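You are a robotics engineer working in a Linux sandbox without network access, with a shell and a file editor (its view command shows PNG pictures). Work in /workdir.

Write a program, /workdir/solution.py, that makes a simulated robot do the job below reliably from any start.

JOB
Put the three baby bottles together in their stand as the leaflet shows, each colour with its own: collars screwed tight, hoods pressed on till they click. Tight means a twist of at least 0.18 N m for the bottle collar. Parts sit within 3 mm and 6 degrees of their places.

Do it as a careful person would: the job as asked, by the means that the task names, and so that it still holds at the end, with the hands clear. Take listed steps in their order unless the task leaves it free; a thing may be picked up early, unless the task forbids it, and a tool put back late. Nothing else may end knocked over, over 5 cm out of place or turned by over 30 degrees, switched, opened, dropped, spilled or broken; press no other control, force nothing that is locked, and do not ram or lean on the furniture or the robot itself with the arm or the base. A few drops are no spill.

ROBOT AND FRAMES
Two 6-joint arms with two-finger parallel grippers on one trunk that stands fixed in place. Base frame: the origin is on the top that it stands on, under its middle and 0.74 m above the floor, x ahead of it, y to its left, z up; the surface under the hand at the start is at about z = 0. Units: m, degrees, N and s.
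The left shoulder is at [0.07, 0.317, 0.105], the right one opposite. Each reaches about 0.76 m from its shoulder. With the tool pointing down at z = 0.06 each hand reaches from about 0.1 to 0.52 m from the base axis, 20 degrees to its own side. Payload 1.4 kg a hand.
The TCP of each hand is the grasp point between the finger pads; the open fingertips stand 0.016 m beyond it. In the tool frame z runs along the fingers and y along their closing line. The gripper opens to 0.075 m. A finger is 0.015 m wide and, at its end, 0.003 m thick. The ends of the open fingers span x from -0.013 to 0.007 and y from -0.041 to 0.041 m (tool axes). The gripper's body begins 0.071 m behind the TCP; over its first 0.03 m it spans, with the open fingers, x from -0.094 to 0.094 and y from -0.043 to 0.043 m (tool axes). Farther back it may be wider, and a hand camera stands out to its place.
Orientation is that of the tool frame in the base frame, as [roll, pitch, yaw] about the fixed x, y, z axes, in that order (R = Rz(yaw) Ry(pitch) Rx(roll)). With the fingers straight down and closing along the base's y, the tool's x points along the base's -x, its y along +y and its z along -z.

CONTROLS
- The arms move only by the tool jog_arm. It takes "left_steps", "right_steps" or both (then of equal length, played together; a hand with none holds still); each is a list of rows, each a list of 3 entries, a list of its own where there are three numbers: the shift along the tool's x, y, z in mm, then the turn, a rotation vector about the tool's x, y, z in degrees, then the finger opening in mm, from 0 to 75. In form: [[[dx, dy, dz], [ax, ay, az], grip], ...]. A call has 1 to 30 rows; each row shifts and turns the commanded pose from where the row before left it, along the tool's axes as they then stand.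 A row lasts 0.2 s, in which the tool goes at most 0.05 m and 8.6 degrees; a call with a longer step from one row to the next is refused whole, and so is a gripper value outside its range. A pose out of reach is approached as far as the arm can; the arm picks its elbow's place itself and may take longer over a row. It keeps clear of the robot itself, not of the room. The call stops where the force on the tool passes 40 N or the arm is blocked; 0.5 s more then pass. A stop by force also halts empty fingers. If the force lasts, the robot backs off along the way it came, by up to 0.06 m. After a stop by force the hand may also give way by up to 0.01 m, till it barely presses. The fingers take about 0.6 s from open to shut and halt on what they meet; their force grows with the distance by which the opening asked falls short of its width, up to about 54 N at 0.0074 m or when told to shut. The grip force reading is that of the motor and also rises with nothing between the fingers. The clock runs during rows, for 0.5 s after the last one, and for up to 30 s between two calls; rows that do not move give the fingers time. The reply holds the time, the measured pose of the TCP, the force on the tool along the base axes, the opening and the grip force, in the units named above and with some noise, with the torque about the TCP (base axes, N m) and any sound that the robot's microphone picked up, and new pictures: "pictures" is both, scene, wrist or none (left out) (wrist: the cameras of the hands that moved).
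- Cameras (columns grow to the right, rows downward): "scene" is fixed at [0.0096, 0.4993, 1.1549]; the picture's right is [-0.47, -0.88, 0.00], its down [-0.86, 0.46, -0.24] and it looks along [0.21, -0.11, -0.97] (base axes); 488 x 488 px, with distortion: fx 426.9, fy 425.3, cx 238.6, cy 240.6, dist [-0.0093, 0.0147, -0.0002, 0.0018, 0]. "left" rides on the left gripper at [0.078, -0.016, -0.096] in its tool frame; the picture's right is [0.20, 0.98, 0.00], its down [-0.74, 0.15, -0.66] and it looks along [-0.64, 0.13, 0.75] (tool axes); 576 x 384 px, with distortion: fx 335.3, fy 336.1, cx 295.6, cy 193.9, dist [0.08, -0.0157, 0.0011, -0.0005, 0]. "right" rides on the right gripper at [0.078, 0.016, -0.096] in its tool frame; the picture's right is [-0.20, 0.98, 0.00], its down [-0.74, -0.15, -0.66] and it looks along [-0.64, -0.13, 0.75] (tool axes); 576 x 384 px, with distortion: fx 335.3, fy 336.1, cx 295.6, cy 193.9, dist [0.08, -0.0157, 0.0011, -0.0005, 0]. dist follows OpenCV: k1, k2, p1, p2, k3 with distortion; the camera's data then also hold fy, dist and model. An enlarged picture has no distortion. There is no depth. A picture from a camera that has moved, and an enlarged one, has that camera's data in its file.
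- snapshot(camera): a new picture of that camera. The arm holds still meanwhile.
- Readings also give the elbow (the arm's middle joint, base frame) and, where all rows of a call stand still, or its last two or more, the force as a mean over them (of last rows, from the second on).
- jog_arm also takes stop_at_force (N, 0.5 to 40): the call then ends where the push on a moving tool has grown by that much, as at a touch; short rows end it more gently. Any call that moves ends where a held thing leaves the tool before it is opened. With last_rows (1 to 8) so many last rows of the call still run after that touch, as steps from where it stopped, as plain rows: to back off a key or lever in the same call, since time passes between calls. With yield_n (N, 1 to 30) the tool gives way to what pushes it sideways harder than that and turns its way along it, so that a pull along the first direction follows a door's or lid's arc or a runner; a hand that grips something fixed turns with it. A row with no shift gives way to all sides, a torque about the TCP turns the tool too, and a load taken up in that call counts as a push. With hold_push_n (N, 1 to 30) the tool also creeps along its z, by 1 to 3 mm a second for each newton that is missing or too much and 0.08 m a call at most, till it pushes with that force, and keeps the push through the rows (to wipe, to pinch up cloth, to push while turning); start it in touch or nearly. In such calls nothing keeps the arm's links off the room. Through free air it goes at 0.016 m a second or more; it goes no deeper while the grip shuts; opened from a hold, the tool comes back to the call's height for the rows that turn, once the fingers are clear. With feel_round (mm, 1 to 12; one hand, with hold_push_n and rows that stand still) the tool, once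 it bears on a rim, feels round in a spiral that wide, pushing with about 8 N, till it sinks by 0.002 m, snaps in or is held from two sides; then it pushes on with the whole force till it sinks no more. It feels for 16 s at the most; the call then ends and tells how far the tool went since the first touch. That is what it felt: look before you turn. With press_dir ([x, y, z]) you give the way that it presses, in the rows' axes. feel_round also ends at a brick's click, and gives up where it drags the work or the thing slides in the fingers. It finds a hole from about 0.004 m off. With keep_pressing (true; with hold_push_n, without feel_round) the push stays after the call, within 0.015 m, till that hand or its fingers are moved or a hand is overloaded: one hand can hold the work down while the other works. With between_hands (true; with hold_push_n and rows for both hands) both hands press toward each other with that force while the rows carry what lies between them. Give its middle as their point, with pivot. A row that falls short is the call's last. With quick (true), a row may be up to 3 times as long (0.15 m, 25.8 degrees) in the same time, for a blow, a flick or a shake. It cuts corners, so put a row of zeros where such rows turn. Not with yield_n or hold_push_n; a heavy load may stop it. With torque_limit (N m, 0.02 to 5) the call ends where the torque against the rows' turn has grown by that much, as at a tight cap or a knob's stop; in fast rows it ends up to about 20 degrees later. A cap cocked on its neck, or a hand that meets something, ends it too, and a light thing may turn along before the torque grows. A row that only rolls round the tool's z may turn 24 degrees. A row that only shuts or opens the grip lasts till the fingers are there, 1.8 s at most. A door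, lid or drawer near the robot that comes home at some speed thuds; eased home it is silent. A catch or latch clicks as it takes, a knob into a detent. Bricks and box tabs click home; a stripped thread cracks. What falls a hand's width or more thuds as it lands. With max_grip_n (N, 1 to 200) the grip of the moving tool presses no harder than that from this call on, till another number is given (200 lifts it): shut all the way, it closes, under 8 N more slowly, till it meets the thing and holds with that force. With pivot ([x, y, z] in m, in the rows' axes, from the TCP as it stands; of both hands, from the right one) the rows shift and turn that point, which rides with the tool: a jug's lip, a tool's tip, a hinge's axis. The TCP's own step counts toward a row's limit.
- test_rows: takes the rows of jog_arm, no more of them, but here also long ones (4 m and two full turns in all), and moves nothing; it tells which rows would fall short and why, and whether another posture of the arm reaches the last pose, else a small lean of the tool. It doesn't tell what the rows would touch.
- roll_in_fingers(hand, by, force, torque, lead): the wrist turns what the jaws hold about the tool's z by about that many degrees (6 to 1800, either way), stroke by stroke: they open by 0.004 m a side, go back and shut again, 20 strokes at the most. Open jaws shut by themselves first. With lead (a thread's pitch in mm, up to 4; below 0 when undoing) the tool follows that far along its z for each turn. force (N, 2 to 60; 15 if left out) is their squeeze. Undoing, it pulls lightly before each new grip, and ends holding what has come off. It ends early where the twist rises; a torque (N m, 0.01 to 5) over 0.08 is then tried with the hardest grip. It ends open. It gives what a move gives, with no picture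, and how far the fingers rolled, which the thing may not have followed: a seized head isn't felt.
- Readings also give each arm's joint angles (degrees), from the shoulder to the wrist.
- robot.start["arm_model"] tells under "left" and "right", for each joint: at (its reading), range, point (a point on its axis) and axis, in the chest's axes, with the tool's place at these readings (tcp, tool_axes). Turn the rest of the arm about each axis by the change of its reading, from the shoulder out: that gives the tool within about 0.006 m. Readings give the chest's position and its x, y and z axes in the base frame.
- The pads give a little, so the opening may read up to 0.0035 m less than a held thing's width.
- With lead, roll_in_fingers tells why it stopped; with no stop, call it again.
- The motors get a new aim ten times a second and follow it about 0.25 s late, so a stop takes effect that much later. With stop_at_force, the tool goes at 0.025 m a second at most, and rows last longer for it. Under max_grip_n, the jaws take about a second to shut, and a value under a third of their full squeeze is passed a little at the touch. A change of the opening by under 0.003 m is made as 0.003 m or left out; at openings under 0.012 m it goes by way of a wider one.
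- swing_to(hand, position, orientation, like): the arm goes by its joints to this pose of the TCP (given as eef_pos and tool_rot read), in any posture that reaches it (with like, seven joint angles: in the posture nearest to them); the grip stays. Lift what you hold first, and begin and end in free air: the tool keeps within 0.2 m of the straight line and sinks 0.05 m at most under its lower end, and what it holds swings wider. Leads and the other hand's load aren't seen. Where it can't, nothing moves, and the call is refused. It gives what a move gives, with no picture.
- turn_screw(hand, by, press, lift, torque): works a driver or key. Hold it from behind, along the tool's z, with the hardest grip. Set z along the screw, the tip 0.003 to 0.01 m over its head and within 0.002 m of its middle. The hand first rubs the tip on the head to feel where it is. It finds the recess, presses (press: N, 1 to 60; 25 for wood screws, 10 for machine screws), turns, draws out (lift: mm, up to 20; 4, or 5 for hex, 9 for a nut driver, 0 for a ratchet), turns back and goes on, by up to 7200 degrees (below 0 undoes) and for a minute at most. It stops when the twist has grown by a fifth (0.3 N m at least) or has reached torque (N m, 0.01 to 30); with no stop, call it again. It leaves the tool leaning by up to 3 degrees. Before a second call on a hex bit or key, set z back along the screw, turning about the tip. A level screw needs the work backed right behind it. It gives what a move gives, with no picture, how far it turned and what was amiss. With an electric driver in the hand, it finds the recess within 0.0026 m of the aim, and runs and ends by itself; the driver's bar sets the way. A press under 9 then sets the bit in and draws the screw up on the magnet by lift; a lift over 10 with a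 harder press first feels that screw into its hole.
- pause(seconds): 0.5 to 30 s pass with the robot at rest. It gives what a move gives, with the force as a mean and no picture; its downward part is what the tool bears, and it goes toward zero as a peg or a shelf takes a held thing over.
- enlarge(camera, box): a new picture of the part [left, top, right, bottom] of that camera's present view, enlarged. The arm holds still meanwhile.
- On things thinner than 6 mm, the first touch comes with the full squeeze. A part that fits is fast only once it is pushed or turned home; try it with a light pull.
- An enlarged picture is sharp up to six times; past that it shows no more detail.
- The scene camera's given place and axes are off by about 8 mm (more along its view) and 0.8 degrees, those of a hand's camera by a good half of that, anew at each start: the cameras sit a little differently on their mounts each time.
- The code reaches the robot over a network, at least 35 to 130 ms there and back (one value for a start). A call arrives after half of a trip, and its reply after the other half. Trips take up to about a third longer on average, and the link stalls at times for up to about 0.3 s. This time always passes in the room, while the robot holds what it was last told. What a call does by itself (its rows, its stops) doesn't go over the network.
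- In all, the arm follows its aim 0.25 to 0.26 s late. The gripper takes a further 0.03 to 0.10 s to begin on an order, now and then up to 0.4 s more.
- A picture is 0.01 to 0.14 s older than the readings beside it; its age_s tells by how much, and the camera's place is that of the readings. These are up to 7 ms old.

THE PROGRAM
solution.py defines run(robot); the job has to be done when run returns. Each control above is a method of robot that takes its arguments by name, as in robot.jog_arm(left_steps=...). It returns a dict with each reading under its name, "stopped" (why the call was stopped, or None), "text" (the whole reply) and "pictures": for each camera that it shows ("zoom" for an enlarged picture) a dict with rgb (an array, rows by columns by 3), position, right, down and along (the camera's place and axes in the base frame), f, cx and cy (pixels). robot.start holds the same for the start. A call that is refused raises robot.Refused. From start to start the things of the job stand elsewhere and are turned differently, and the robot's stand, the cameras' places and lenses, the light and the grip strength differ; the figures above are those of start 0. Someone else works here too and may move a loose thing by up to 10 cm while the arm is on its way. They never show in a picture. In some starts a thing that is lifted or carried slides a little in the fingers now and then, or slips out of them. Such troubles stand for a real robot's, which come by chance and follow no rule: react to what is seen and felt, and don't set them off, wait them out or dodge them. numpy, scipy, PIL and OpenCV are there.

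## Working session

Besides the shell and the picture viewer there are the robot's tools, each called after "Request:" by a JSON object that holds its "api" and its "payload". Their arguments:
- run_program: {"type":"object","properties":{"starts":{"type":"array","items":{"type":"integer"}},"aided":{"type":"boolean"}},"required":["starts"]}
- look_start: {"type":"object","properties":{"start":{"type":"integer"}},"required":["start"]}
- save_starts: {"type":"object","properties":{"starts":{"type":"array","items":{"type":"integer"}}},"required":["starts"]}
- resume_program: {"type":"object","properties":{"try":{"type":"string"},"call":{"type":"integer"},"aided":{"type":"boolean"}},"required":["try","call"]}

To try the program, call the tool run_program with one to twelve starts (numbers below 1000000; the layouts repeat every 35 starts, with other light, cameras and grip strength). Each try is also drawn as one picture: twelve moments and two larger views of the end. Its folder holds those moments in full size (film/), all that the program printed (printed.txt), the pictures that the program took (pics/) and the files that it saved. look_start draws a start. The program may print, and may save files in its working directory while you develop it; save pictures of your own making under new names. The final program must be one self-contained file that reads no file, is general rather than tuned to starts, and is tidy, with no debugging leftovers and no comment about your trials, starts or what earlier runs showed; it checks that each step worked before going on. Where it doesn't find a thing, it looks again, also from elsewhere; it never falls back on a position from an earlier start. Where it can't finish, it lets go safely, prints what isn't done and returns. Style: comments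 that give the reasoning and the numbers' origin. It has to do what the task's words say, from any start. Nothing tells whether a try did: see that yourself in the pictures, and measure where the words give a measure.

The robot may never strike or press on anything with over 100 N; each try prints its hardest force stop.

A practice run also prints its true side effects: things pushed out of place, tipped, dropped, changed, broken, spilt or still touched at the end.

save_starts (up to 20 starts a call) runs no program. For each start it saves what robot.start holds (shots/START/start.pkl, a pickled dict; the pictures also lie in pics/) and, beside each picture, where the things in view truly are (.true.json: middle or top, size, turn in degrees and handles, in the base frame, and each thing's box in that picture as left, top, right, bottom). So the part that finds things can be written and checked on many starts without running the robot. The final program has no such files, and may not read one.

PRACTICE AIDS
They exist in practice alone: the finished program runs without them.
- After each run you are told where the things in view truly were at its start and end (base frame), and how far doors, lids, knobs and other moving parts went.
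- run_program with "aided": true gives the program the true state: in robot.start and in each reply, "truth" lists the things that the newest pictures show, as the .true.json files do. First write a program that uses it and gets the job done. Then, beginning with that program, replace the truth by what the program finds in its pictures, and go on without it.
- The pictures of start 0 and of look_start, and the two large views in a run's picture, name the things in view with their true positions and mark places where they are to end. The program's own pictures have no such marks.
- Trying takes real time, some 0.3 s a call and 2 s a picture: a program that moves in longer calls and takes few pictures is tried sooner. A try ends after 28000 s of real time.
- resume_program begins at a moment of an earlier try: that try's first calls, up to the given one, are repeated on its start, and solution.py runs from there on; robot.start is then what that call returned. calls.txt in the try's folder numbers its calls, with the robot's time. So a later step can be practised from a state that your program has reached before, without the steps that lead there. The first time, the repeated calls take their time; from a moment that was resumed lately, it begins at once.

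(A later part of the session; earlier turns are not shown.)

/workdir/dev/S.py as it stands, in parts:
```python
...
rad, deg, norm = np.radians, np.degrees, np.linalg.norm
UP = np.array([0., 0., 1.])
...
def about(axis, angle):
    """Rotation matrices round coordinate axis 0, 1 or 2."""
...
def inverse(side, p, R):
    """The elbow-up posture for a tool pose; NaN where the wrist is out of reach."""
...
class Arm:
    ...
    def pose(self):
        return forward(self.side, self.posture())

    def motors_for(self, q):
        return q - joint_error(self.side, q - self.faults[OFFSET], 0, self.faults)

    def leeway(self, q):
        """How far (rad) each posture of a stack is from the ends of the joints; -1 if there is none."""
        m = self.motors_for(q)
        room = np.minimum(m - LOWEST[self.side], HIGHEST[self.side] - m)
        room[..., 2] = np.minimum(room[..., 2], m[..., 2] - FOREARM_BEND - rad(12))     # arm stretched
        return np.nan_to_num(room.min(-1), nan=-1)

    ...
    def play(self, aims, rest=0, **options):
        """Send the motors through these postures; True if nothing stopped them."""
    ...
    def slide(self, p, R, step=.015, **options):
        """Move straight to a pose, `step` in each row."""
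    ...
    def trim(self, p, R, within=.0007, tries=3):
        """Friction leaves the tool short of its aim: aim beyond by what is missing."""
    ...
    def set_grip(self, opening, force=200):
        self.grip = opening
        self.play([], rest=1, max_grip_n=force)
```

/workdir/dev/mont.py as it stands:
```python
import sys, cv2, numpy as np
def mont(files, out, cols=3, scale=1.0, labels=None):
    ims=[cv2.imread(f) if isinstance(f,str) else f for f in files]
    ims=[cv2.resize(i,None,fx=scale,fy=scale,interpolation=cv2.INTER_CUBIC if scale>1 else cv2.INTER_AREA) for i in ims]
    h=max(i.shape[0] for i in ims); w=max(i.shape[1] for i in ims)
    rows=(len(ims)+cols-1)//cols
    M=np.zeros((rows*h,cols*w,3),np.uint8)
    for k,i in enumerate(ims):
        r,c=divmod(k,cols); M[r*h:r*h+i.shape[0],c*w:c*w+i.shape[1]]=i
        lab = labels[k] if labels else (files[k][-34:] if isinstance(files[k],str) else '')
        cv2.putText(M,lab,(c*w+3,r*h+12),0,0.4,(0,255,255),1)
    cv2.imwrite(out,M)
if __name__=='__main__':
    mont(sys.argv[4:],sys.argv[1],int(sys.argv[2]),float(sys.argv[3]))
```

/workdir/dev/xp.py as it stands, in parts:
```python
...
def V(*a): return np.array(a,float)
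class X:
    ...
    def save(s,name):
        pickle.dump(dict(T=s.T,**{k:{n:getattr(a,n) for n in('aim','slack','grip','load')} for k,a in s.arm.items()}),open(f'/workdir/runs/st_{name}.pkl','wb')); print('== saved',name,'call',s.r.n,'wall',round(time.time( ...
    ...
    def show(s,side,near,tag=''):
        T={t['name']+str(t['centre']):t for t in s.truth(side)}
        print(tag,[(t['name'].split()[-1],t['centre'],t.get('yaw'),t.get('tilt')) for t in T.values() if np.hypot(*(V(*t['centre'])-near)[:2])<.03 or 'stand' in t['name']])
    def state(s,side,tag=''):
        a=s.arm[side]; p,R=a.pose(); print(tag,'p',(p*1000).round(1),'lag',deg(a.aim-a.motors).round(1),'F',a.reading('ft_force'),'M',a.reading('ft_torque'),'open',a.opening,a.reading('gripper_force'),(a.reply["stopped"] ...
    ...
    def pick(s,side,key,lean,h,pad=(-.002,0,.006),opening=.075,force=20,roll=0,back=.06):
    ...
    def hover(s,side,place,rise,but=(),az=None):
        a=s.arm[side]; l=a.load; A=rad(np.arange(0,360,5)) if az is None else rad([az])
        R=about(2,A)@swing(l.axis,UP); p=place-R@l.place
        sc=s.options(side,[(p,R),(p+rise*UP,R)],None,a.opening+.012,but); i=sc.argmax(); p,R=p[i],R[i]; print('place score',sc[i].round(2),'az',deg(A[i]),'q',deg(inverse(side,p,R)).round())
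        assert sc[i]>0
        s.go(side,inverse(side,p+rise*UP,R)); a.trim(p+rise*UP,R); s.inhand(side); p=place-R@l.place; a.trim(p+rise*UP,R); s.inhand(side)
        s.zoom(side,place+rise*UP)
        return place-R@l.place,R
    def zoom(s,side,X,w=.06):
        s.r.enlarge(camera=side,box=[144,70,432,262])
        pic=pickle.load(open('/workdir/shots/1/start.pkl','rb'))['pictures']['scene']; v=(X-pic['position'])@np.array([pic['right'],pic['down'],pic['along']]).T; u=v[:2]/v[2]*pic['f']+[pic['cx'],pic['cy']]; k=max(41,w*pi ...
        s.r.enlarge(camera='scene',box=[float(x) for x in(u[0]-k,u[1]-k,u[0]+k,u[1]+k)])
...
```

Request:
{"api": "resume_program", "payload": {"try": "010_start1", "call": 74, "aided": true}}

```text
start 1: the program ran to its end; ended at 123 s after 84 calls; force stops 0; side effects: none; picture: runs/011_start1/film.png
truly, at the start (base frame, m): bottle stand middle [0.311, -0.221, 0.016], turned -153.0 degrees; bottle teat middle [0.202, 0.136, 0.023], turned 79.0 degrees; baby bottle middle [0.455, 0.182, 0.063], turned 14.0 degrees; bottle vent middle [0.325, -0.038, 0.017], turned -119.0 degrees; bottle teat middle [0.392, 0.021, 0.027], turned 151.0 degrees; baby bottle middle [0.206, 0.277, 0.026], turned 4.0 degrees; bottle vent middle [0.465, 0.014, 0.02], turned -56.0 degrees; bottle teat middle [0.53, -0.002, 0.027], turned -52.0 degrees; bottle collar middle [0.48, -0.435, 0.022], turned -71.0 degrees; teat hood middle [0.375, -0.646, 0.032], turned 25.0 degrees; bottle collar middle [0.276, -0.575, 0.022], turned 8.0 degrees; teat hood middle [0.449, -0.54, 0.032], turned 101.0 degrees; bottle collar middle [0.4, -0.426, 0.021], turned -10.0 degrees; teat hood middle [0.185, -0.662, 0.028], turned 166.0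 degrees; drying board middle [0.375, 0.085, 0.022], turned -90.0 degrees; yellow towel middle [0.284, 0.496, 0.015], its own corners [[0.179, 0.369, 0.001], [0.37, 0.378, 0.002], [0.381, 0.619, 0.001], [0.188, 0.613, 0.001]], 33% lying open
truly, at the end (base frame, m): bottle stand middle [0.311, -0.221, 0.016], turned -153.0 degrees; baby bottle middle [0.389, -0.181, 0.064], turned -123.0 degrees; bottle teat middle [0.202, 0.137, 0.023], turned 79.0 degrees; baby bottle middle [0.455, 0.182, 0.063], turned 14.0 degrees; bottle vent middle [0.389, -0.181, 0.091], turned 64.0 degrees; bottle teat middle [0.388, -0.181, 0.147], turned 163.0 degrees; baby bottle middle [0.206, 0.277, 0.026], turned 4.0 degrees; bottle vent middle [0.465, 0.014, 0.02], turned -56.0 degrees; bottle teat middle [0.53, -0.002, 0.027], turned -52.0 degrees; bottle collar middle [0.48, -0.435, 0.022], turned -71.0 degrees; teat hood middle [0.375, -0.646, 0.032], turned 25.0 degrees; bottle collar middle [0.276, -0.575, 0.022], turned 8.0 degrees; teat hood middle [0.449, -0.54, 0.032], turned 101.0 degrees; bottle collar middle [0.4, -0.426, 0.021], turned -10.0 degrees; teat hood middle [0.185, -0.662, 0.028], turned 166.0 degrees; drip dish middle [0.095, 0.465, 0.023], turned -90.0 degrees
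tle', [0.39, -0.181, 0.064], -121.0, 1), ('vent', [0.392, -0.183, 0.093], 67.0, 7)]
down -0.006 p [ 390.  -183.7  133.1] lag [-0.   0.3  0.2  0.5 -2.3 -0.4] F [-1.8  0.5  5.5] M [0.08 0.04 0.  ] open 0.035 11.0  []
 [('stand', [0.311, -0.221, 0.016], -153.0, 0), ('bottle', [0.391, -0.182, 0.065], -122.0, 1), ('vent', [0.393, -0.184, 0.093], 66.0, 5)]
 [('stand', [0.311, -0.221, 0.016], -153.0, 0), ('bottle', [0.389, -0.181, 0.064], -123.0, 0), ('vent', [0.389, -0.181, 0.091], 64.0, 0)]
== saved g call 44 wall 37 robot 89.0
pick t0 score 1.01 q [47. 33. 81. 47. 16. 39.]
at grip p [388.3  20.9  44.5] lag [-0.   0.1 -0.4 -0.3 -0.2 -0.5] F [-1.8 -0.8 -0.5] M [0.   0.04 0.  ] open 0.035 0.2  []
gripped p [390.3  23.4  47. ] lag [-0.   0.2 -0.   0.1 -0.  -0.3] F [-0.6 -1.3  0.7] M [ 0.01 -0.02 -0.04] open 0.0085 12.1  []
lifted p [390.9  24.2  83.3] lag [-0.  -0.3 -0.3  0.6 -0.1  0. ] F [-0.1 -0.9 -1.2] M [ 0.02 -0.03  0.02] open 0.0088 10.9  []
in hand: truth-model [1.4 4.2 2.2] tilt 0 model tilt 0.1
== saved h call 56 wall 50 robot 106.0
place score 1.02 az 20.0 q [20.  3. 94. 58.  0.  2.]
in hand: truth-model [-1.  -0.5 -0.5] tilt 0 model tilt 0.2
in hand: truth-model [ 0.3 -0.1 -0.7] tilt 0 model tilt 0.0
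== saved i call 66 wall 60 robot 114.0
down 0.006 p [ 385.4 -183.9  169.9] lag [ 0.  -0.3  0.2 -0.8  0.   0.1] F [2.5 0.8 0.8] M [-0.06  0.05 -0.01] open 0.0088 11.5  []
 [('stand', [0.311, -0.221, 0.016], -153.0, 0), ('bottle', [0.389, -0.181, 0.064], -123.0, 0), ('vent', [0.389, -0.181, 0.091], 64.0, 0), ('teat', [0.387, -0.182, 0.15], 163.0, 1)]
down 0.002 p [ 386.5 -183.4  166.5] lag [ 0.   0.2 -0.3  0.1  0.1  0.2] F [-2.6 -1.2 -1.5] M [0.01 0.02 0.01] open 0.0116 12.8  []
 [('stand', [0.311, -0.221, 0.016], -153.0, 0), ('bottle', [0.389, -0.181, 0.064], -123.0, 0), ('vent', [0.389, -0.181, 0.091], 64.0, 0), ('teat', [0.388, -0.181, 0.148], 163.0, 0)]
down -0.002 p [ 386.4 -183.4  165.6] lag [0. 0. 0. 0. 0. 0.] F [-2.2  0.3  0.2] M [0.02 0.01 0.03] open 0.0116 11.5 stopped in row 2 (right hand): the force on the tool changed by as much as was asked; the  []
 [('stand', [0.311, -0.221, 0.016], -153.0, 0), ('bottle', [0.389, -0.181, 0.064], -123.0, 0), ('vent', [0.389, -0.181, 0.091], 64.0, 0), ('teat', [0.388, -0.181, 0.147], 163.0, 0)]
 [('stand', [0.311, -0.221, 0.016], -153.0, 0), ('bottle', [0.389, -0.181, 0.064], -123.0, 0), ('vent', [0.389, -0.181, 0.091], 64.0, 0), ('teat', [0.388, -0.181, 0.147], 163.0, 0)]
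== saved j call 84 wall 73 robot 122.7
```

```bash
cd /workdir; cat runs/011_start1/printed.txt | cut -c1-220 | head -19;  python3 dev/mont.py v/a.png 4 .8 $(ls runs/011_start1/pics/*zoom.png | tail -14) $(ls runs/011_start1/pics/*right.png | tail -19| sed -n '8,9p')
```

```text
place score 0.98 az 145.0 q [  45.    4.  118.   48.   44. -104.]
in hand: truth-model [ 0.   2.9 -0.8] tilt 4 model tilt 0.3
in hand: truth-model [-0.2  0.2  0.5] tilt 4 model tilt 0.3
== saved f call 10 wall 13 robot 73.8
down 0.05 p [ 385.8 -183.4  181. ] lag [ 0.   0.3 -0.2 -0.5 -0.1 -0.1] F [-0.8  0.6  0.4] M [-0.02  0.   -0.04] open 0.035 11.1  []
 [('stand', [0.311, -0.221, 0.016], -153.0, 0), ('bottle', [0.389, -0.181, 0.064], -119.0, 0), ('vent', [0.388, -0.183, 0.14], 66.0, 4)]
down 0.025 p [ 385.6 -183.4  156. ] lag [-0.1  0.2 -0.1 -0.6 -0.1 -0.3] F [0.  0.5 0.7] M [-0.04  0.03 -0.04] open 0.035 9.5  []
 [('stand', [0.311, -0.221, 0.016], -153.0, 0), ('bottle', [0.389, -0.181, 0.064], -119.0, 0), ('vent', [0.387, -0.183, 0.115], 66.0, 4)]
down 0.012 p [ 386.2 -182.7  143. ] lag [-0.1  0.1 -0.  -0.5 -0.1 -0.2] F [-0.6 -0.6  1.9] M [-0.01  0.04 -0.01] open 0.035 10.2  []
 [('stand', [0.311, -0.221, 0.016], -153.0, 0), ('bottle', [0.389, -0.181, 0.064], -119.0, 0), ('vent', [0.388, -0.183, 0.102], 66.0, 4)]
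down 0.006 p [ 386.2 -182.8  136.9] lag [-0.   0.2 -0.2 -0.2 -0.1 -0.2] F [0.5 0.  0.9] M [-0.02  0.01  0.  ] open 0.035 10.9  []
 [('stand', [0.311, -0.221, 0.016], -153.0, 0), ('bottle', [0.388, -0.181, 0.064], -119.0, 1), ('vent', [0.388, -0.183, 0.096], 66.0, 4)]
down 0.002 p [ 387.6 -182.7  134.4] lag [-0.1  0.  -0.   0.  -0.7 -0.4] F [-0.8 -0.1  1.9] M [-0.02 -0.13  0.09] open 0.035 10.9  []
 [('stand', [0.311, -0.221, 0.016], -153.0, 0), ('bottle', [0.389, -0.181, 0.064], -121.0, 0), ('vent', [0.391, -0.183, 0.093], 67.0, 6)]
down -0.002 p [ 388.8 -182.7  133.8] lag [-0.   0.2  0.2  0.1 -1.2 -0.3] F [-0.5  1.2  4.5] M [0.05 0.03 0.  ] open 0.035 11.2  []
 [('stand', [0.311, -0.221, 0.016], -153.0, 0), ('bottle', [0.39, -0.181, 0.064], -121.0, 1), ('vent', [0.392, -0.183, 0.093], 67.0, 7)]
down -0.006 p [ 390.  -183.7  133.1] lag [-0.   0.3  0.2  0.5 -2.3 -0.4] F [-1.8  0.5  5.5] M [0.08 0.04 0.  ] open 0.035 11.0  []
 [('stand', [0.311, -0.221, 0.016], -153.0, 0), ('bottle', [0.391, -0.182, 0.065], -122.0, 1), ('vent', [0.393, -0.184, 0.093], 66.0, 5)]
 [('stand', [0.311, -0.221, 0.016], -153.0, 0), ('bottle', [0.389, -0.181, 0.064], -123.0, 0), ('vent', [0.389, -0.181, 0.091], 64.0, 0)]
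```

View /workdir/v/a.png

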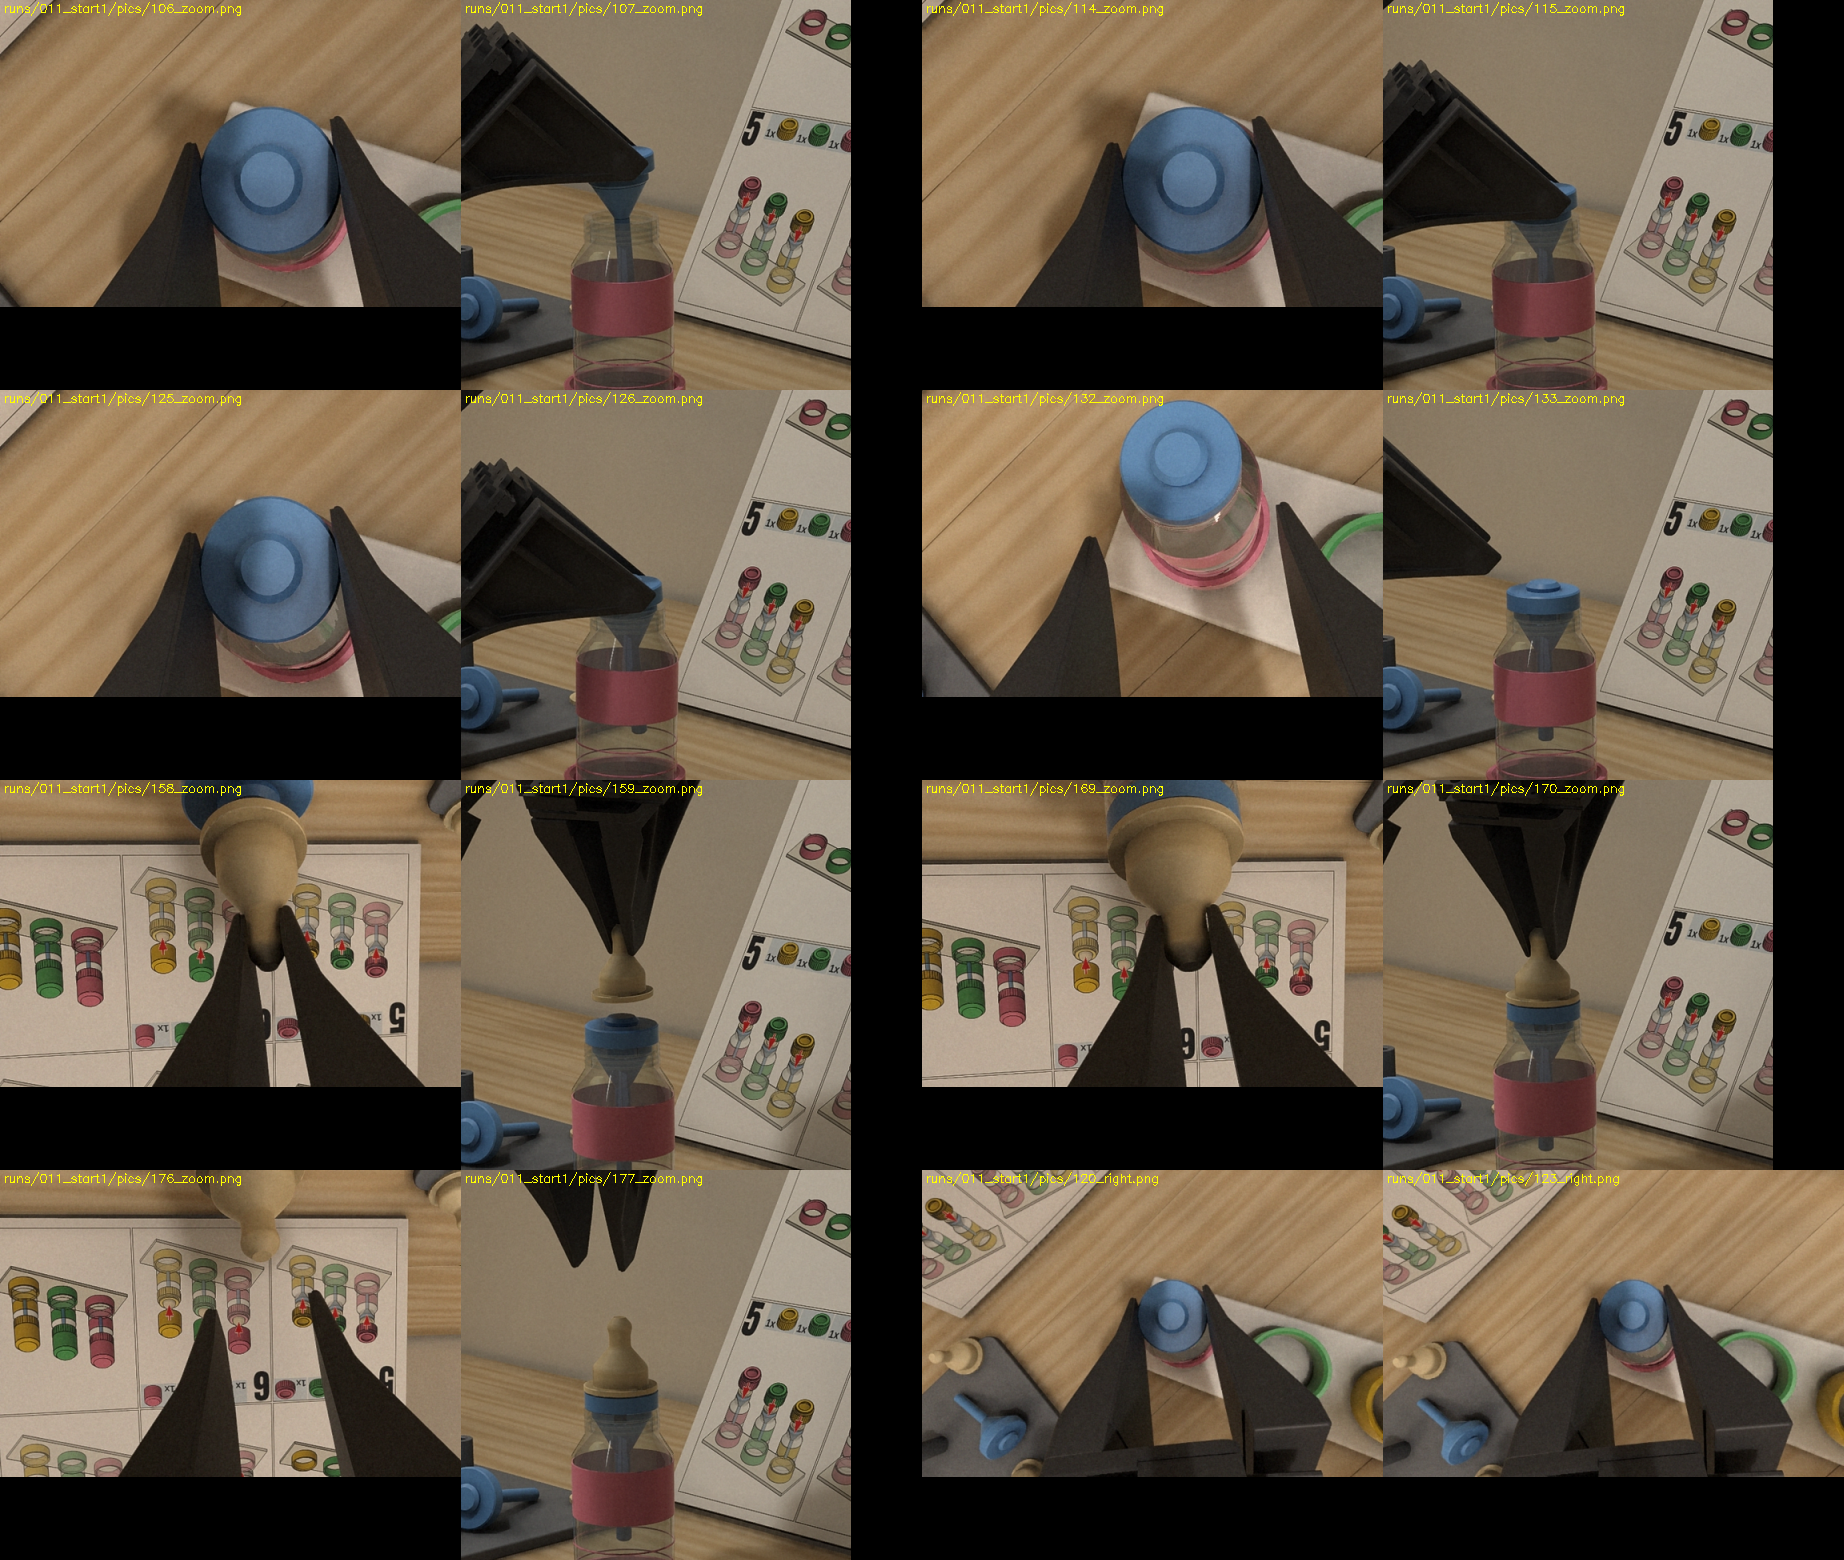

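```bash
cd /workdir; tail -1 runs/011_start1/calls.txt; cat > /workdir/solution.py <<'E'
import sys; sys.path.insert(0,'/workdir/dev')
from xp import *
def run(robot):
    x=X(robot,'j'); L,A=x.arm['left'],x.arm['right']
    c=V(.389,-.181,0)
    x.pick('right','cp',20,.012,pad=(-.002,0,.008),opening=.075,force=25,back=.05)
    x.save('k')
    seat=c+.105*UP
    p,R=x.hover('right',seat,.066,but=('rp','bp','v2','t0'),az=10)
    x.save('l')
    for z in(.04,.028,.02,.014,.008,.002,-.004):
        ok=A.slide(p+z*UP,R,.004 if z<.03 else .012,rest=1,**(dict(stop_at_force=5) if z<.03 else {})); x.state('right',f'down {z}'); x.show('right',c)
        if z in(.028,): x.zoom('right',c+.12*UP)
        if not ok: break
    x.zoom('right',c+.12*UP)
    x.save('m')
    p,R=A.pose(); p=p-.001*UP
    for ang in(-15,-30,-45,-60):
        Q=about(2,rad(ang)); A.slide(c+Q@(p-c),Q@R,.01,rest=2); x.state('right',f'twist {ang}'); x.show('right',c)
    x.zoom('right',c+.12*UP)
    x.save('n')
E
sed -i "s/print(tag,\[(t\['name'\].split()\[-1\],t\['centre'\],t.get('yaw'),t.get('tilt'))/print(tag,'   ',*[' '.join(map(str,(t['name'].split()[-1],*[round(1000*v) for v in t['centre']],'y',round(t.get('yaw')),'t',t.get('tilt'),'|')))/" dev/xp.py; grep -n "def show" -A2 dev/xp.py
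```

```text
158 123.0 s enlarge
42:    def show(s,side,near,tag=''):
43-        T={t['name']+str(t['centre']):t for t in s.truth(side)}
44-        print(tag,'   ',*[' '.join(map(str,(t['name'].split()[-1],*[round(1000*v) for v in t['centre']],'y',round(t.get('yaw')),'t',t.get('tilt'),'|'))) for t in T.values() if np.hypot(*(V(*t['centre'])-near)[:2])<.03 or 'stand' in t['name']])
```

Request:
{"api": "resume_program", "payload": {"try": "011_start1", "call": 158, "aided": true}}

```text
start 1: the program ran to its end; ended at 166 s after 61 calls; force stops 0; side effects: feeder collar pink is still touched; picture: runs/012_start1/film.png
truly, at the start (base frame, m): bottle stand middle [0.311, -0.221, 0.016], turned -153.0 degrees; bottle teat middle [0.202, 0.136, 0.023], turned 79.0 degrees; baby bottle middle [0.455, 0.182, 0.063], turned 14.0 degrees; bottle vent middle [0.325, -0.038, 0.017], turned -119.0 degrees; bottle teat middle [0.392, 0.021, 0.027], turned 151.0 degrees; baby bottle middle [0.206, 0.277, 0.026], turned 4.0 degrees; bottle vent middle [0.465, 0.014, 0.02], turned -56.0 degrees; bottle teat middle [0.53, -0.002, 0.027], turned -52.0 degrees; bottle collar middle [0.48, -0.435, 0.022], turned -71.0 degrees; teat hood middle [0.375, -0.646, 0.032], turned 25.0 degrees; bottle collar middle [0.276, -0.575, 0.022], turned 8.0 degrees; teat hood middle [0.449, -0.54, 0.032], turned 101.0 degrees; bottle collar middle [0.4, -0.426, 0.021], turned -10.0 degrees; teat hood middle [0.185, -0.662, 0.028], turned 166.0 degrees; drying board middle [0.375, 0.085, 0.022], turned -90.0 degrees; yellow towel middle [0.284, 0.496, 0.015], its own corners [[0.179, 0.369, 0.001], [0.37, 0.378, 0.002], [0.381, 0.619, 0.001], [0.188, 0.613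, 0.001]], 33% lying open
truly, at the end (base frame, m): bottle stand middle [0.311, -0.221, 0.016], turned -153.0 degrees; baby bottle middle [0.39, -0.181, 0.064], turned -136.0 degrees; bottle teat middle [0.202, 0.136, 0.023], turned 79.0 degrees; baby bottle middle [0.455, 0.182, 0.063], turned 14.0 degrees; bottle vent middle [0.389, -0.181, 0.091], turned 53.0 degrees; bottle teat middle [0.389, -0.182, 0.147], turned 142.0 degrees; baby bottle middle [0.206, 0.277, 0.026], turned 4.0 degrees; bottle vent middle [0.465, 0.014, 0.02], turned -56.0 degrees; bottle teat middle [0.53, -0.002, 0.027], turned -52.0 degrees; bottle collar middle [0.389, -0.181, 0.126], turned -102.0 degrees; teat hood middle [0.375, -0.646, 0.032], turned 25.0 degrees; bottle collar middle [0.276, -0.575, 0.022], turned 8.0 degrees; teat hood middle [0.449, -0.54, 0.032], turned 101.0 degrees; bottle collar middle [0.4, -0.426, 0.021], turned -10.0 degrees; teat hood middle [0.185, -0.662, 0.028], turned 166.0 degrees; drip dish middle [0.095, 0.465, 0.023], turned -90.0 degrees
llar 390 -180 144 y -42 t 0 |
down 0.014 p [ 383.9 -183.2  144.2] lag [-0.  -0.2  1.4 -1.2 -0.  -0.3] F [3.3 1.2 1.5] M [ 0.01  0.02 -0.03] open 0.051 25.0  []
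     stand 311 -221 16 y -153 t 0 | bottle 389 -181 64 y -118 t 0 | vent 389 -181 91 y 71 t 0 | teat 389 -181 147 y 159 t 0 | collar 390 -180 138 y -42 t 0 |
down 0.008 p [ 384.3 -183.   137.7] lag [-0.1 -0.3  1.4 -1.1 -0.  -0.3] F [3.  0.6 1.2] M [-0.01  0.03 -0.01] open 0.051 24.9  []
     stand 311 -221 16 y -153 t 0 | bottle 389 -181 64 y -118 t 0 | vent 389 -181 91 y 71 t 0 | teat 389 -181 147 y 159 t 0 | collar 390 -180 132 y -43 t 1 |
down 0.002 p [ 383.9 -183.2  132.9] lag [-0.  -0.1  1.5 -1.4 -0.  -0.3] F [2.2 0.9 3.2] M [0.01 0.06 0.01] open 0.051 23.9  []
     stand 311 -221 16 y -153 t 0 | bottle 389 -181 64 y -118 t 0 | vent 389 -181 91 y 71 t 0 | teat 389 -181 147 y 159 t 0 | collar 389 -180 127 y -42 t 0 |
down -0.004 p [ 384.2 -183.3  132.5] lag [0. 0. 0. 0. 0. 0.] F [-1.9 -0.7  0. ] M [ 0.   -0.01  0.  ] open 0.051 24.1 stopped in row 4 (right hand): the force on the tool changed by as much as was asked; the  []
     stand 311 -221 16 y -153 t 0 | bottle 390 -181 64 y -118 t 0 | vent 389 -181 91 y 71 t 0 | teat 390 -181 147 y 159 t 0 | collar 390 -181 127 y -43 t 0 |
== saved m call 47 wall 43 robot 155.7
twist -15 p [ 384.6 -182.2  132.2] lag [ 0.1  0.3 -0.2  0.5  0.5  0.8] F [-1.6  0.  -1.1] M [ 0.01 -0.04  0.06] open 0.051 24.5  []
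     stand 311 -221 16 y -153 t 0 | bottle 390 -181 64 y -129 t 0 | vent 390 -181 91 y 60 t 0 | teat 390 -181 147 y 149 t 0 | collar 390 -181 127 y -57 t 0 |
twist -30 p [ 384.7 -180.5  132. ] lag [-0.1  0.3 -0.3  0.7  0.2  0.8] F [-2.4 -2.  -0.6] M [-0.02 -0.02  0.06] open 0.051 24.4  []
     stand 311 -221 16 y -153 t 0 | bottle 390 -181 64 y -132 t 0 | vent 390 -181 91 y 57 t 0 | teat 390 -181 147 y 145 t 0 | collar 390 -181 126 y -72 t 0 |
twist -45 p [ 386.  -179.6  132.2] lag [ 0.1 -0.1  0.3  0.3  0.2  0.9] F [-2.3 -2.1  0. ] M [-0.02 -0.04  0.05] open 0.051 24.4  []
     stand 311 -221 16 y -153 t 0 | bottle 390 -181 64 y -135 t 0 | vent 390 -181 91 y 54 t 0 | teat 390 -182 147 y 143 t 0 | collar 390 -181 126 y -87 t 1 |
twist -60 p [ 386.3 -178.3  132.4] lag [-0.1 -0.1  0.3  0.2 -0.2  0.6] F [-2.1 -1.8 -0.1] M [-0.05  0.    0.03] open 0.051 24.2  []
     stand 311 -221 16 y -153 t 0 | bottle 390 -181 64 y -136 t 1 | vent 389 -181 91 y 53 t 1 | teat 389 -182 147 y 142 t 1 | collar 389 -181 126 y -102 t 1 |
== saved n call 61 wall 66 robot 165.4
```

```bash
cd /workdir; cat >> dev/xp.py <<'E'
    def arc(s,side,c,p,R,a0,a1,dz=0,step=7,**k):
        a=s.arm[side]; n=int(abs(a1-a0)/step)+1; Q=about(2,rad(np.linspace(a0,a1,n+1)[1:]))
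        q=inverse(side,c+Q@(p-c)+np.linspace(0,dz,n+1)[1:,None]*UP,Q@R); assert a.leeway(q).min()>-.02,a.leeway(q)
        return a.play(a.motors_for(q),rest=1,**k)
E
cat > /workdir/solution.py <<'E'
import sys; sys.path.insert(0,'/workdir/dev')
from xp import *
def run(robot):
    x=X(robot,'n'); L,A=x.arm['left'],x.arm['right']
    c=V(.389,-.181,0); p,R=A.pose(); Q=about(2,rad(60)); p=c+Q@(p-c); R=Q@R
    for k in range(4):
        A.set_grip(.062); x.arc('right',c,p,R,-60,70); Q=about(2,rad(70)); A.trim(c+Q@(p-c),Q@R); A.set_grip(0,30); x.state('right','regrip'); x.show('right',c)
        for a in(70,37,5,-28):
            x.arc('right',c,p-.002*UP,R,a,a-32); x.state('right',f'twist {a-32}'); x.show('right',c)
        p[2]=A.pose()[0][2]
        x.save(f'o{k}')
    x.zoom('right',c+.12*UP)
E
```

```text
(no output)
```

Request:
{"api": "resume_program", "payload": {"try": "012_start1", "call": 219, "aided": true}}

```text
start 1: the program ran to its end; ended at 236 s after 80 calls; force stops 0; side effects: feeder collar pink is still touched; picture: runs/013_start1/film.png
truly, at the start (base frame, m): bottle stand middle [0.311, -0.221, 0.016], turned -153.0 degrees; bottle teat middle [0.202, 0.136, 0.023], turned 79.0 degrees; baby bottle middle [0.455, 0.182, 0.063], turned 14.0 degrees; bottle vent middle [0.325, -0.038, 0.017], turned -119.0 degrees; bottle teat middle [0.392, 0.021, 0.027], turned 151.0 degrees; baby bottle middle [0.206, 0.277, 0.026], turned 4.0 degrees; bottle vent middle [0.465, 0.014, 0.02], turned -56.0 degrees; bottle teat middle [0.53, -0.002, 0.027], turned -52.0 degrees; bottle collar middle [0.48, -0.435, 0.022], turned -71.0 degrees; teat hood middle [0.375, -0.646, 0.032], turned 25.0 degrees; bottle collar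 middle [0.276, -0.575, 0.022], turned 8.0 degrees; teat hood middle [0.449, -0.54, 0.032], turned 101.0 degrees; bottle collar middle [0.4, -0.426, 0.021], turned -10.0 degrees; teat hood middle [0.185, -0.662, 0.028], turned 166.0 degrees; drying board middle [0.375, 0.085, 0.022], turned -90.0 degrees; yellow towel middle [0.284, 0.496, 0.015], its own corners [[0.179, 0.369, 0.001], [0.37, 0.378, 0.002], [0.381, 0.619, 0.001], [0.188, 0.613, 0.001]], 33% lying open
truly, at the end (base frame, m): bottle stand middle [0.311, -0.221, 0.016], turned -153.0 degrees; baby bottle middle [0.389, -0.18, 0.064], turned 38.0 degrees; bottle teat middle [0.202, 0.136, 0.023], turned 79.0 degrees; baby bottle middle [0.455, 0.182, 0.063], turned 14.0 degrees; bottle vent middle [0.389, -0.18, 0.091], turned -132.0 degrees; bottle teat middle [0.388, -0.181, 0.147], turned -43.0 degrees; baby bottle middle [0.206, 0.277, 0.026], turned 4.0 degrees; bottle vent middle [0.465, 0.014, 0.02], turned -56.0 degrees; bottle teat middle [0.53, -0.002, 0.027], turned -52.0 degrees; bottle collar middle [0.388, -0.18, 0.124], turned 100.0 degrees; teat hood middle [0.375, -0.646, 0.032], turned 25.0 degrees; bottle collar middle [0.276, -0.575, 0.022], turned 8.0 degrees; teat hood middle [0.449, -0.54, 0.032], turned 101.0 degrees; bottle collar middle [0.4, -0.426, 0.021], turned -10.0 degrees; teat hood middle [0.185, -0.662, 0.028], turned 166.0 degrees; drip dish middle [0.095, 0.465, 0.023], turned -90.0 degrees
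8 -180 147 y 113 t 1 | collar 388 -180 124 y -32 t 1 |
twist 5 p [ 385.7 -182.5  127.5] lag [ 0.1 -0.6  0.7 -0.7  0.8  1.1] F [ 1.9 -0.6  1. ] M [0.03 0.03 0.04] open 0.0507 30.6  []
     stand 311 -221 16 y -153 t 0 | bottle 388 -180 64 y -174 t 0 | vent 388 -180 91 y 16 t 0 | teat 388 -179 147 y 105 t 0 | collar 388 -180 124 y -65 t 0 |
twist -27 p [ 386.5 -180.4  128. ] lag [ 0.2 -0.3  0.5 -0.1  0.6  0.9] F [-1.1 -0.5 -0.3] M [0.   0.01 0.02] open 0.0507 30.4  []
     stand 311 -221 16 y -153 t 0 | bottle 389 -180 64 y 158 t 0 | vent 389 -179 91 y -12 t 0 | teat 389 -179 147 y 77 t 0 | collar 389 -180 124 y -97 t 0 |
twist -60 p [ 387.2 -178.7  127.8] lag [-0.1 -0.2  0.3  0.1 -0.1  1. ] F [-1.5 -1.4 -0.4] M [-0.01  0.    0.01] open 0.0507 30.6  []
     stand 311 -221 16 y -153 t 0 | bottle 389 -180 64 y 125 t 1 | vent 389 -179 91 y -44 t 1 | teat 389 -179 147 y 45 t 0 | collar 388 -180 124 y -130 t 0 | teat 388 -179 147 y 44 t 1 |
== saved o2 call 58 wall 87 robot 217.6
regrip p [ 389.3 -185.1  128.5] lag [-0.1 -0.7  1.1 -1.2 -0.3 -0.3] F [-2.6 -0.5  0. ] M [-0.01  0.02 -0.01] open 0.0507 30.4  []
     stand 311 -221 16 y -153 t 0 | bottle 390 -180 65 y 125 t 0 | vent 390 -180 92 y -44 t 0 | teat 390 -180 148 y 44 t 0 | collar 390 -180 125 y -130 t 0 |
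twist 38 p [ 387.2 -184.2  126.4] lag [-0.1 -0.6  1.  -1.   0.3  1.1] F [1.2 0.4 0.5] M [-0.01 -0.01  0.03] open 0.0507 29.9  []
     stand 311 -221 16 y -153 t 0 | bottle 389 -180 64 y 123 t 0 | vent 389 -180 91 y -47 t 0 | teat 390 -180 147 y 42 t 0 | collar 389 -180 124 y -162 t 0 |
twist 5 p [ 386.6 -182.5  126.4] lag [-0.1 -0.8  1.2 -0.9  0.2  1.1] F [1.7 0.5 1. ] M [ 0.   -0.02  0.04] open 0.0507 30.1  []
     stand 311 -221 16 y -153 t 0 | bottle 389 -180 64 y 103 t 0 | vent 390 -180 91 y -66 t 0 | teat 390 -180 147 y 22 t 0 | collar 390 -180 123 y 165 t 0 |
twist -27 p [ 386.  -180.8  126.5] lag [-0.1 -0.4  0.7 -0.4  0.1  1.1] F [-2.  -2.3  0.3] M [-0.04 -0.01  0.03] open 0.0507 29.5  []
     stand 311 -221 16 y -153 t 0 | bottle 389 -180 64 y 71 t 1 | vent 389 -180 91 y -99 t 1 | teat 389 -180 147 y -10 t 1 | collar 388 -180 124 y 133 t 1 |
twist -60 p [ 386.8 -179.4  127. ] lag [ 0.1 -0.4  0.8 -0.5  0.1  1.1] F [-2.9 -1.7 -0.4] M [-0.01 -0.06  0.03] open 0.0507 30.1  []
     stand 311 -221 16 y -153 t 0 | bottle 389 -180 64 y 38 t 1 | vent 389 -181 91 y -132 t 1 | teat 388 -181 147 y -43 t 1 | collar 388 -180 124 y 100 t 1 | vent 389 -180 91 y -132 t 1 |
== saved o3 call 78 wall 116 robot 235.7
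```

```bash
cd /workdir; cat runs/013_start1/printed.txt | sed 's/stand 311 -221 16 y -153 t 0 |//; s/| vent.*| collar/| collar/' | paste - - | cut -c1-250 | sed 's/lag \[[^]]*\]//' | head -30
```

```text
regrip p [ 389.3 -185.4  132.2]  F [ 1.   0.3 -0.2] M [ 0.    0.01 -0.02] open 0.051 29.9  []	      bottle 390 -181 64 y -136 t 0 | collar 390 -181 126 y -102 t 0 |
twist 38 p [ 387.5 -185.2  131.1]  F [ 3.6 -0.4  4.2] M [-0.07  0.07  0.07] open 0.051 30.2  []	      bottle 390 -181 64 y -138 t 0 | collar 390 -181 126 y -133 t 0 |
twist 5 p [ 385.9 -183.9  131. ]  F [ 2.7 -0.4  4.7] M [-0.09  0.1   0.07] open 0.051 30.4  []	      bottle 390 -181 64 y -139 t 0 | collar 389 -182 126 y -166 t 0 |
twist -27 p [ 385.7 -182.1  130.7]  F [-2.5 -2.5  0.2] M [-0.07  0.04  0.05] open 0.051 30.1  []	      bottle 389 -182 64 y -143 t 1 | collar 388 -182 126 y 162 t 1 |
twist -60 p [ 386.7 -180.2  130.9]  F [-2.1 -1.9  0.1] M [-0.03  0.04  0.05] open 0.051 29.8  []	      bottle 389 -181 64 y -148 t 1 | collar 388 -181 125 y 129 t 1 | bottle 389 -182 64 y -148 t 1 |
== saved o0 call 20 wall 28 robot 183.4	regrip p [ 389.  -184.6  131.2]  F [-2.8 -0.3  0.2] M [ 0.06 -0.02 -0.04] open 0.051 30.1  []
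      bottle 390 -181 65 y -149 t 1 | collar 389 -181 126 y 128 t 1 |	twist 38 p [ 387.1 -184.2  130.1]  F [1.8 0.3 3.9] M [0.   0.08 0.08] open 0.051 30.1  []
      bottle 389 -181 64 y -149 t 0 | collar 388 -181 125 y 97 t 0 |	twist 5 p [ 386.2 -183.   129.5]  F [2.4 1.1 3.8] M [-0.05  0.1   0.09] open 0.051 30.5  []
      bottle 388 -181 64 y -155 t 0 | collar 388 -181 125 y 64 t 0 | teat 389 -181 147 y 123 t 0 |	twist -27 p [ 386.5 -181.2  129.5]  F [-3.  -1.8  0.7] M [-0.03  0.03  0.08] open 0.051 30.0  []
      bottle 388 -181 64 y -158 t 1 | collar 388 -181 125 y 32 t 1 |	twist -60 p [ 387.  -180.2  129.5]  F [-2.3 -2.1  0.3] M [-0.06  0.03  0.07] open 0.051 30.1  []
      bottle 388 -181 64 y -164 t 1 | collar 388 -180 124 y -1 t 1 |	== saved o1 call 39 wall 56 robot 200.1
regrip p [ 387.3 -185.2  128.7]  F [-1.7 -0.6 -0.2] M [ 0.   -0.02  0.  ] open 0.0507 31.1  []	      bottle 389 -181 65 y -164 t 1 | collar 388 -181 125 y -1 t 1 |
twist 38 p [ 386.9 -184.5  127.8]  F [3.8 0.8 1.9] M [0.03 0.03 0.09] open 0.0507 30.4  []	      bottle 389 -181 64 y -166 t 1 | collar 388 -180 124 y -32 t 1 |
twist 5 p [ 385.7 -182.5  127.5]  F [ 1.9 -0.6  1. ] M [0.03 0.03 0.04] open 0.0507 30.6  []	      bottle 388 -180 64 y -174 t 0 | collar 388 -180 124 y -65 t 0 |
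twist -27 p [ 386.5 -180.4  128. ]  F [-1.1 -0.5 -0.3] M [0.   0.01 0.02] open 0.0507 30.4  []	      bottle 389 -180 64 y 158 t 0 | collar 389 -180 124 y -97 t 0 |
twist -60 p [ 387.2 -178.7  127.8]  F [-1.5 -1.4 -0.4] M [-0.01  0.    0.01] open 0.0507 30.6  []	      bottle 389 -180 64 y 125 t 1 | collar 388 -180 124 y -130 t 0 | teat 388 -179 147 y 44 t 1 |
== saved o2 call 58 wall 87 robot 217.6	regrip p [ 389.3 -185.1  128.5]  F [-2.6 -0.5  0. ] M [-0.01  0.02 -0.01] open 0.0507 30.4  []
      bottle 390 -180 65 y 125 t 0 | collar 390 -180 125 y -130 t 0 |	twist 38 p [ 387.2 -184.2  126.4]  F [1.2 0.4 0.5] M [-0.01 -0.01  0.03] open 0.0507 29.9  []
      bottle 389 -180 64 y 123 t 0 | collar 389 -180 124 y -162 t 0 |	twist 5 p [ 386.6 -182.5  126.4]  F [1.7 0.5 1. ] M [ 0.   -0.02  0.04] open 0.0507 30.1  []
      bottle 389 -180 64 y 103 t 0 | collar 390 -180 123 y 165 t 0 |	twist -27 p [ 386.  -180.8  126.5]  F [-2.  -2.3  0.3] M [-0.04 -0.01  0.03] open 0.0507 29.5  []
      bottle 389 -180 64 y 71 t 1 | collar 388 -180 124 y 133 t 1 |	twist -60 p [ 386.8 -179.4  127. ]  F [-2.9 -1.7 -0.4] M [-0.01 -0.06  0.03] open 0.0507 30.1  []
      bottle 389 -180 64 y 38 t 1 | collar 388 -180 124 y 100 t 1 | vent 389 -180 91 y -132 t 1 |	== saved o3 call 78 wall 116 robot 235.7
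```

```bash
cd /workdir; tail -1 runs/013_start1/calls.txt; cat > /workdir/solution.py <<'E'
import sys; sys.path.insert(0,'/workdir/dev')
from xp import *
def run(robot):
    x=X(robot,'o3'); L,A=x.arm['left'],x.arm['right']
    c=V(.389,-.181,0); p,R=A.pose(); Q=about(2,rad(60)); p=c+Q@(p-c); R=Q@R; p[:2]=.385,-.183; p[2]=.130
    for k in range(4):
        A.set_grip(.062); A.aim=A.motors.copy(); x.arc('right',c,p,R,-60,70); Q=about(2,rad(70)); A.trim(c+Q@(p-c),Q@R); A.set_grip(0,35); x.state('right','regrip'); x.show('right',c)
        for a in(70,27,-16):
            ok=x.arc('right',c,p,R,a,a-43,hold_push_n=10 if k<2 else 20,press_dir=(R.T@-UP).tolist(),torque_limit=.3); x.state('right',f'twist {a-43}'); x.show('right',c)
            if not ok: break
        p[2]=A.pose()[0][2]
        x.save(f'p{k}')
        if not ok: break
    x.zoom('right',c+.12*UP)
E
cat > dev/pp.sh <<'E'
d=$(ls -d /workdir/runs/[0-9]* | tail -1); cat $d/printed.txt | sed 's/stand 311 -221 16 y -153 t 0 |//; s/| vent.*| collar/| collar/' | cut -c1-${1:-260}
E
```

```text
299 236.1 s enlarge
```

Request:
{"api": "resume_program", "payload": {"try": "013_start1", "call": 297, "aided": true}}

```text
start 1: the program ran to its end; ended at 298 s after 63 calls; force stops 0; side effects: feeder collar pink is still touched; picture: runs/014_start1/film.png
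truly, at the start (base frame, m): bottle stand middle [0.311, -0.221, 0.016], turned -153.0 degrees; bottle teat middle [0.202, 0.136, 0.023], turned 79.0 degrees; baby bottle middle [0.455, 0.182, 0.063], turned 14.0 degrees; bottle vent middle [0.325, -0.038, 0.017], turned -119.0 degrees; bottle teat middle [0.392, 0.021, 0.027], turned 151.0 degrees; baby bottle middle [0.206, 0.277, 0.026], turned 4.0 degrees; bottle vent middle [0.465, 0.014, 0.02], turned -56.0 degrees; bottle teat middle [0.53, -0.002, 0.027], turned -52.0 degrees; bottle collar middle [0.48, -0.435, 0.022], turned -71.0 degrees; teat hood middle [0.375, -0.646, 0.032], turned 25.0 degrees; bottle collar middle [0.276, -0.575, 0.022], turned 8.0 degrees; teat hood middle [0.449, -0.54, 0.032], turned 101.0 degrees; bottle collar middle [0.4, -0.426, 0.021], turned -10.0 degrees; teat hood middle [0.185, -0.662, 0.028], turned 166.0 degrees; drying board middle [0.375, 0.085, 0.022], turned -90.0 degrees; yellow towel middle [0.284, 0.496, 0.015], its own corners [[0.179, 0.369, 0.001], [0.37, 0.378, 0.002], [0.381, 0.619, 0.001], [0.188, 0.613, 0.001]], 33% lying open
truly, at the end (base frame, m): bottle stand middle [0.311, -0.221, 0.016], turned -153.0 degrees; baby bottle middle [0.39, -0.181, 0.064], turned 15.0 degrees; bottle teat middle [0.202, 0.136, 0.023], turned 79.0 degrees; baby bottle middle [0.455, 0.182, 0.063], turned 14.0 degrees; bottle vent middle [0.39, -0.18, 0.091], turned -154.0 degrees; bottle teat middle [0.39, -0.18, 0.146], turned -66.0 degrees; baby bottle middle [0.206, 0.277, 0.026], turned 4.0 degrees; bottle vent middle [0.465, 0.014, 0.02], turned -56.0 degrees; bottle teat middle [0.53, -0.002, 0.027], turned -52.0 degrees; bottle collar middle [0.391, -0.18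, 0.12], turned -1.0 degrees; teat hood middle [0.375, -0.646, 0.032], turned 25.0 degrees; bottle collar middle [0.276, -0.575, 0.022], turned 8.0 degrees; teat hood middle [0.449, -0.54, 0.032], turned 101.0 degrees; bottle collar middle [0.4, -0.426, 0.021], turned -10.0 degrees; teat hood middle [0.185, -0.662, 0.028], turned 166.0 degrees; drip dish middle [0.095, 0.465, 0.023], turned -90.0 degrees
.   0.3 -0.9  1.5 -0.8  1.3] F [-1.5 -1.8 10.4] M [-0.2   0.09  0.07] open 0.051 29.8  []
     stand 311 -221 16 y -153 t 0 | bottle 390 -181 64 y 29 t 1 | vent 390 -182 91 y -140 t 1 | teat 389 -183 147 y -51 t 1 | collar 389 -182 122 y -157 t 1 |
== saved p1 call 33 wall 62 robot 268.8
regrip p [ 389.2 -185.1  126.5] lag [-0.2  0.2 -0.6  0.8 -0.  -1. ] F [1.4 0.8 0.8] M [-0.01  0.01 -0.02] open 0.0507 30.4  []
     stand 311 -221 16 y -153 t 0 | bottle 390 -180 64 y 29 t 0 | vent 389 -180 91 y -140 t 0 | teat 389 -180 147 y -51 t 0 | collar 390 -180 121 y -158 t 0 |
twist 27 p [ 387.6 -183.4  123. ] lag [-0.   1.2 -2.4  2.9  0.6  0.2] F [-3.6 -2.2 18.2] M [-0.02  0.09  0.09] open 0.0507 29.7  []
     stand 311 -221 16 y -153 t 0 | bottle 390 -180 64 y 28 t 0 | vent 390 -180 90 y -140 t 0 | teat 390 -179 146 y -51 t 0 | collar 391 -179 121 y 159 t 0 |
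twist -16 p [ 388.5 -183.1  122.2] lag [-0.1  1.  -2.3  3.3 -0.6  1.1] F [-4.2 -1.2 19.5] M [-0.25 -0.02  0.06] open 0.0507 30.1  []
     stand 311 -221 16 y -153 t 0 | bottle 391 -180 64 y 28 t 1 | vent 391 -180 90 y -141 t 1 | teat 391 -180 146 y -52 t 1 | collar 391 -181 120 y 117 t 1 | collar 392 -181 120 y 117 t 1 |
twist -59 p [ 388.9 -182.5  122.3] lag [-0.1  1.  -2.3  3.1 -1.5  1.2] F [-1.8 -0.4 20.5] M [-0.37  0.07  0.1 ] open 0.0507 30.0  []
     stand 311 -221 16 y -153 t 0 | bottle 391 -181 64 y 27 t 1 | vent 390 -182 91 y -142 t 1 | teat 390 -183 147 y -53 t 1 | collar 391 -183 121 y 74 t 1 |
== saved p2 call 49 wall 99 robot 285.1
regrip p [ 389.7 -185.9  123. ] lag [ 0.1  0.2 -0.4  0.6 -0.  -0.7] F [-1.8  0.   0.5] M [-0.02 -0.04 -0.04] open 0.051 30.4  []
     stand 311 -221 16 y -153 t 0 | bottle 390 -181 64 y 27 t 0 | vent 389 -181 91 y -142 t 0 | teat 389 -180 146 y -53 t 0 | collar 390 -181 120 y 74 t 0 |
twist 27 p [ 387.8 -184.1  119.2] lag [ 0.1  0.9 -2.   2.5  0.6  0.8] F [-3.3 -0.7 21.5] M [-0.1  -0.03  0.1 ] open 0.051 30.6  []
     stand 311 -221 16 y -153 t 0 | bottle 390 -180 64 y 24 t 0 | vent 390 -180 90 y -145 t 0 | teat 390 -180 146 y -57 t 0 | collar 391 -180 120 y 31 t 0 |
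twist -16 p [ 388.2 -183.4  120.9] lag [0. 0. 0. 0. 0. 0.] F [-0.6 -0.5  4.8] M [ 0.   -0.03 -0.08] open 0.051 30.4 stopped in row 7 (right hand): the torque grew by the amount asked; the commanded pose is  []
     stand 311 -221 16 y -153 t 0 | bottle 390 -180 64 y 14 t 0 | vent 390 -180 91 y -154 t 0 | teat 390 -180 146 y -67 t 0 | collar 391 -180 120 y -1 t 0 |
== saved p3 call 61 wall 122 robot 297.7
```

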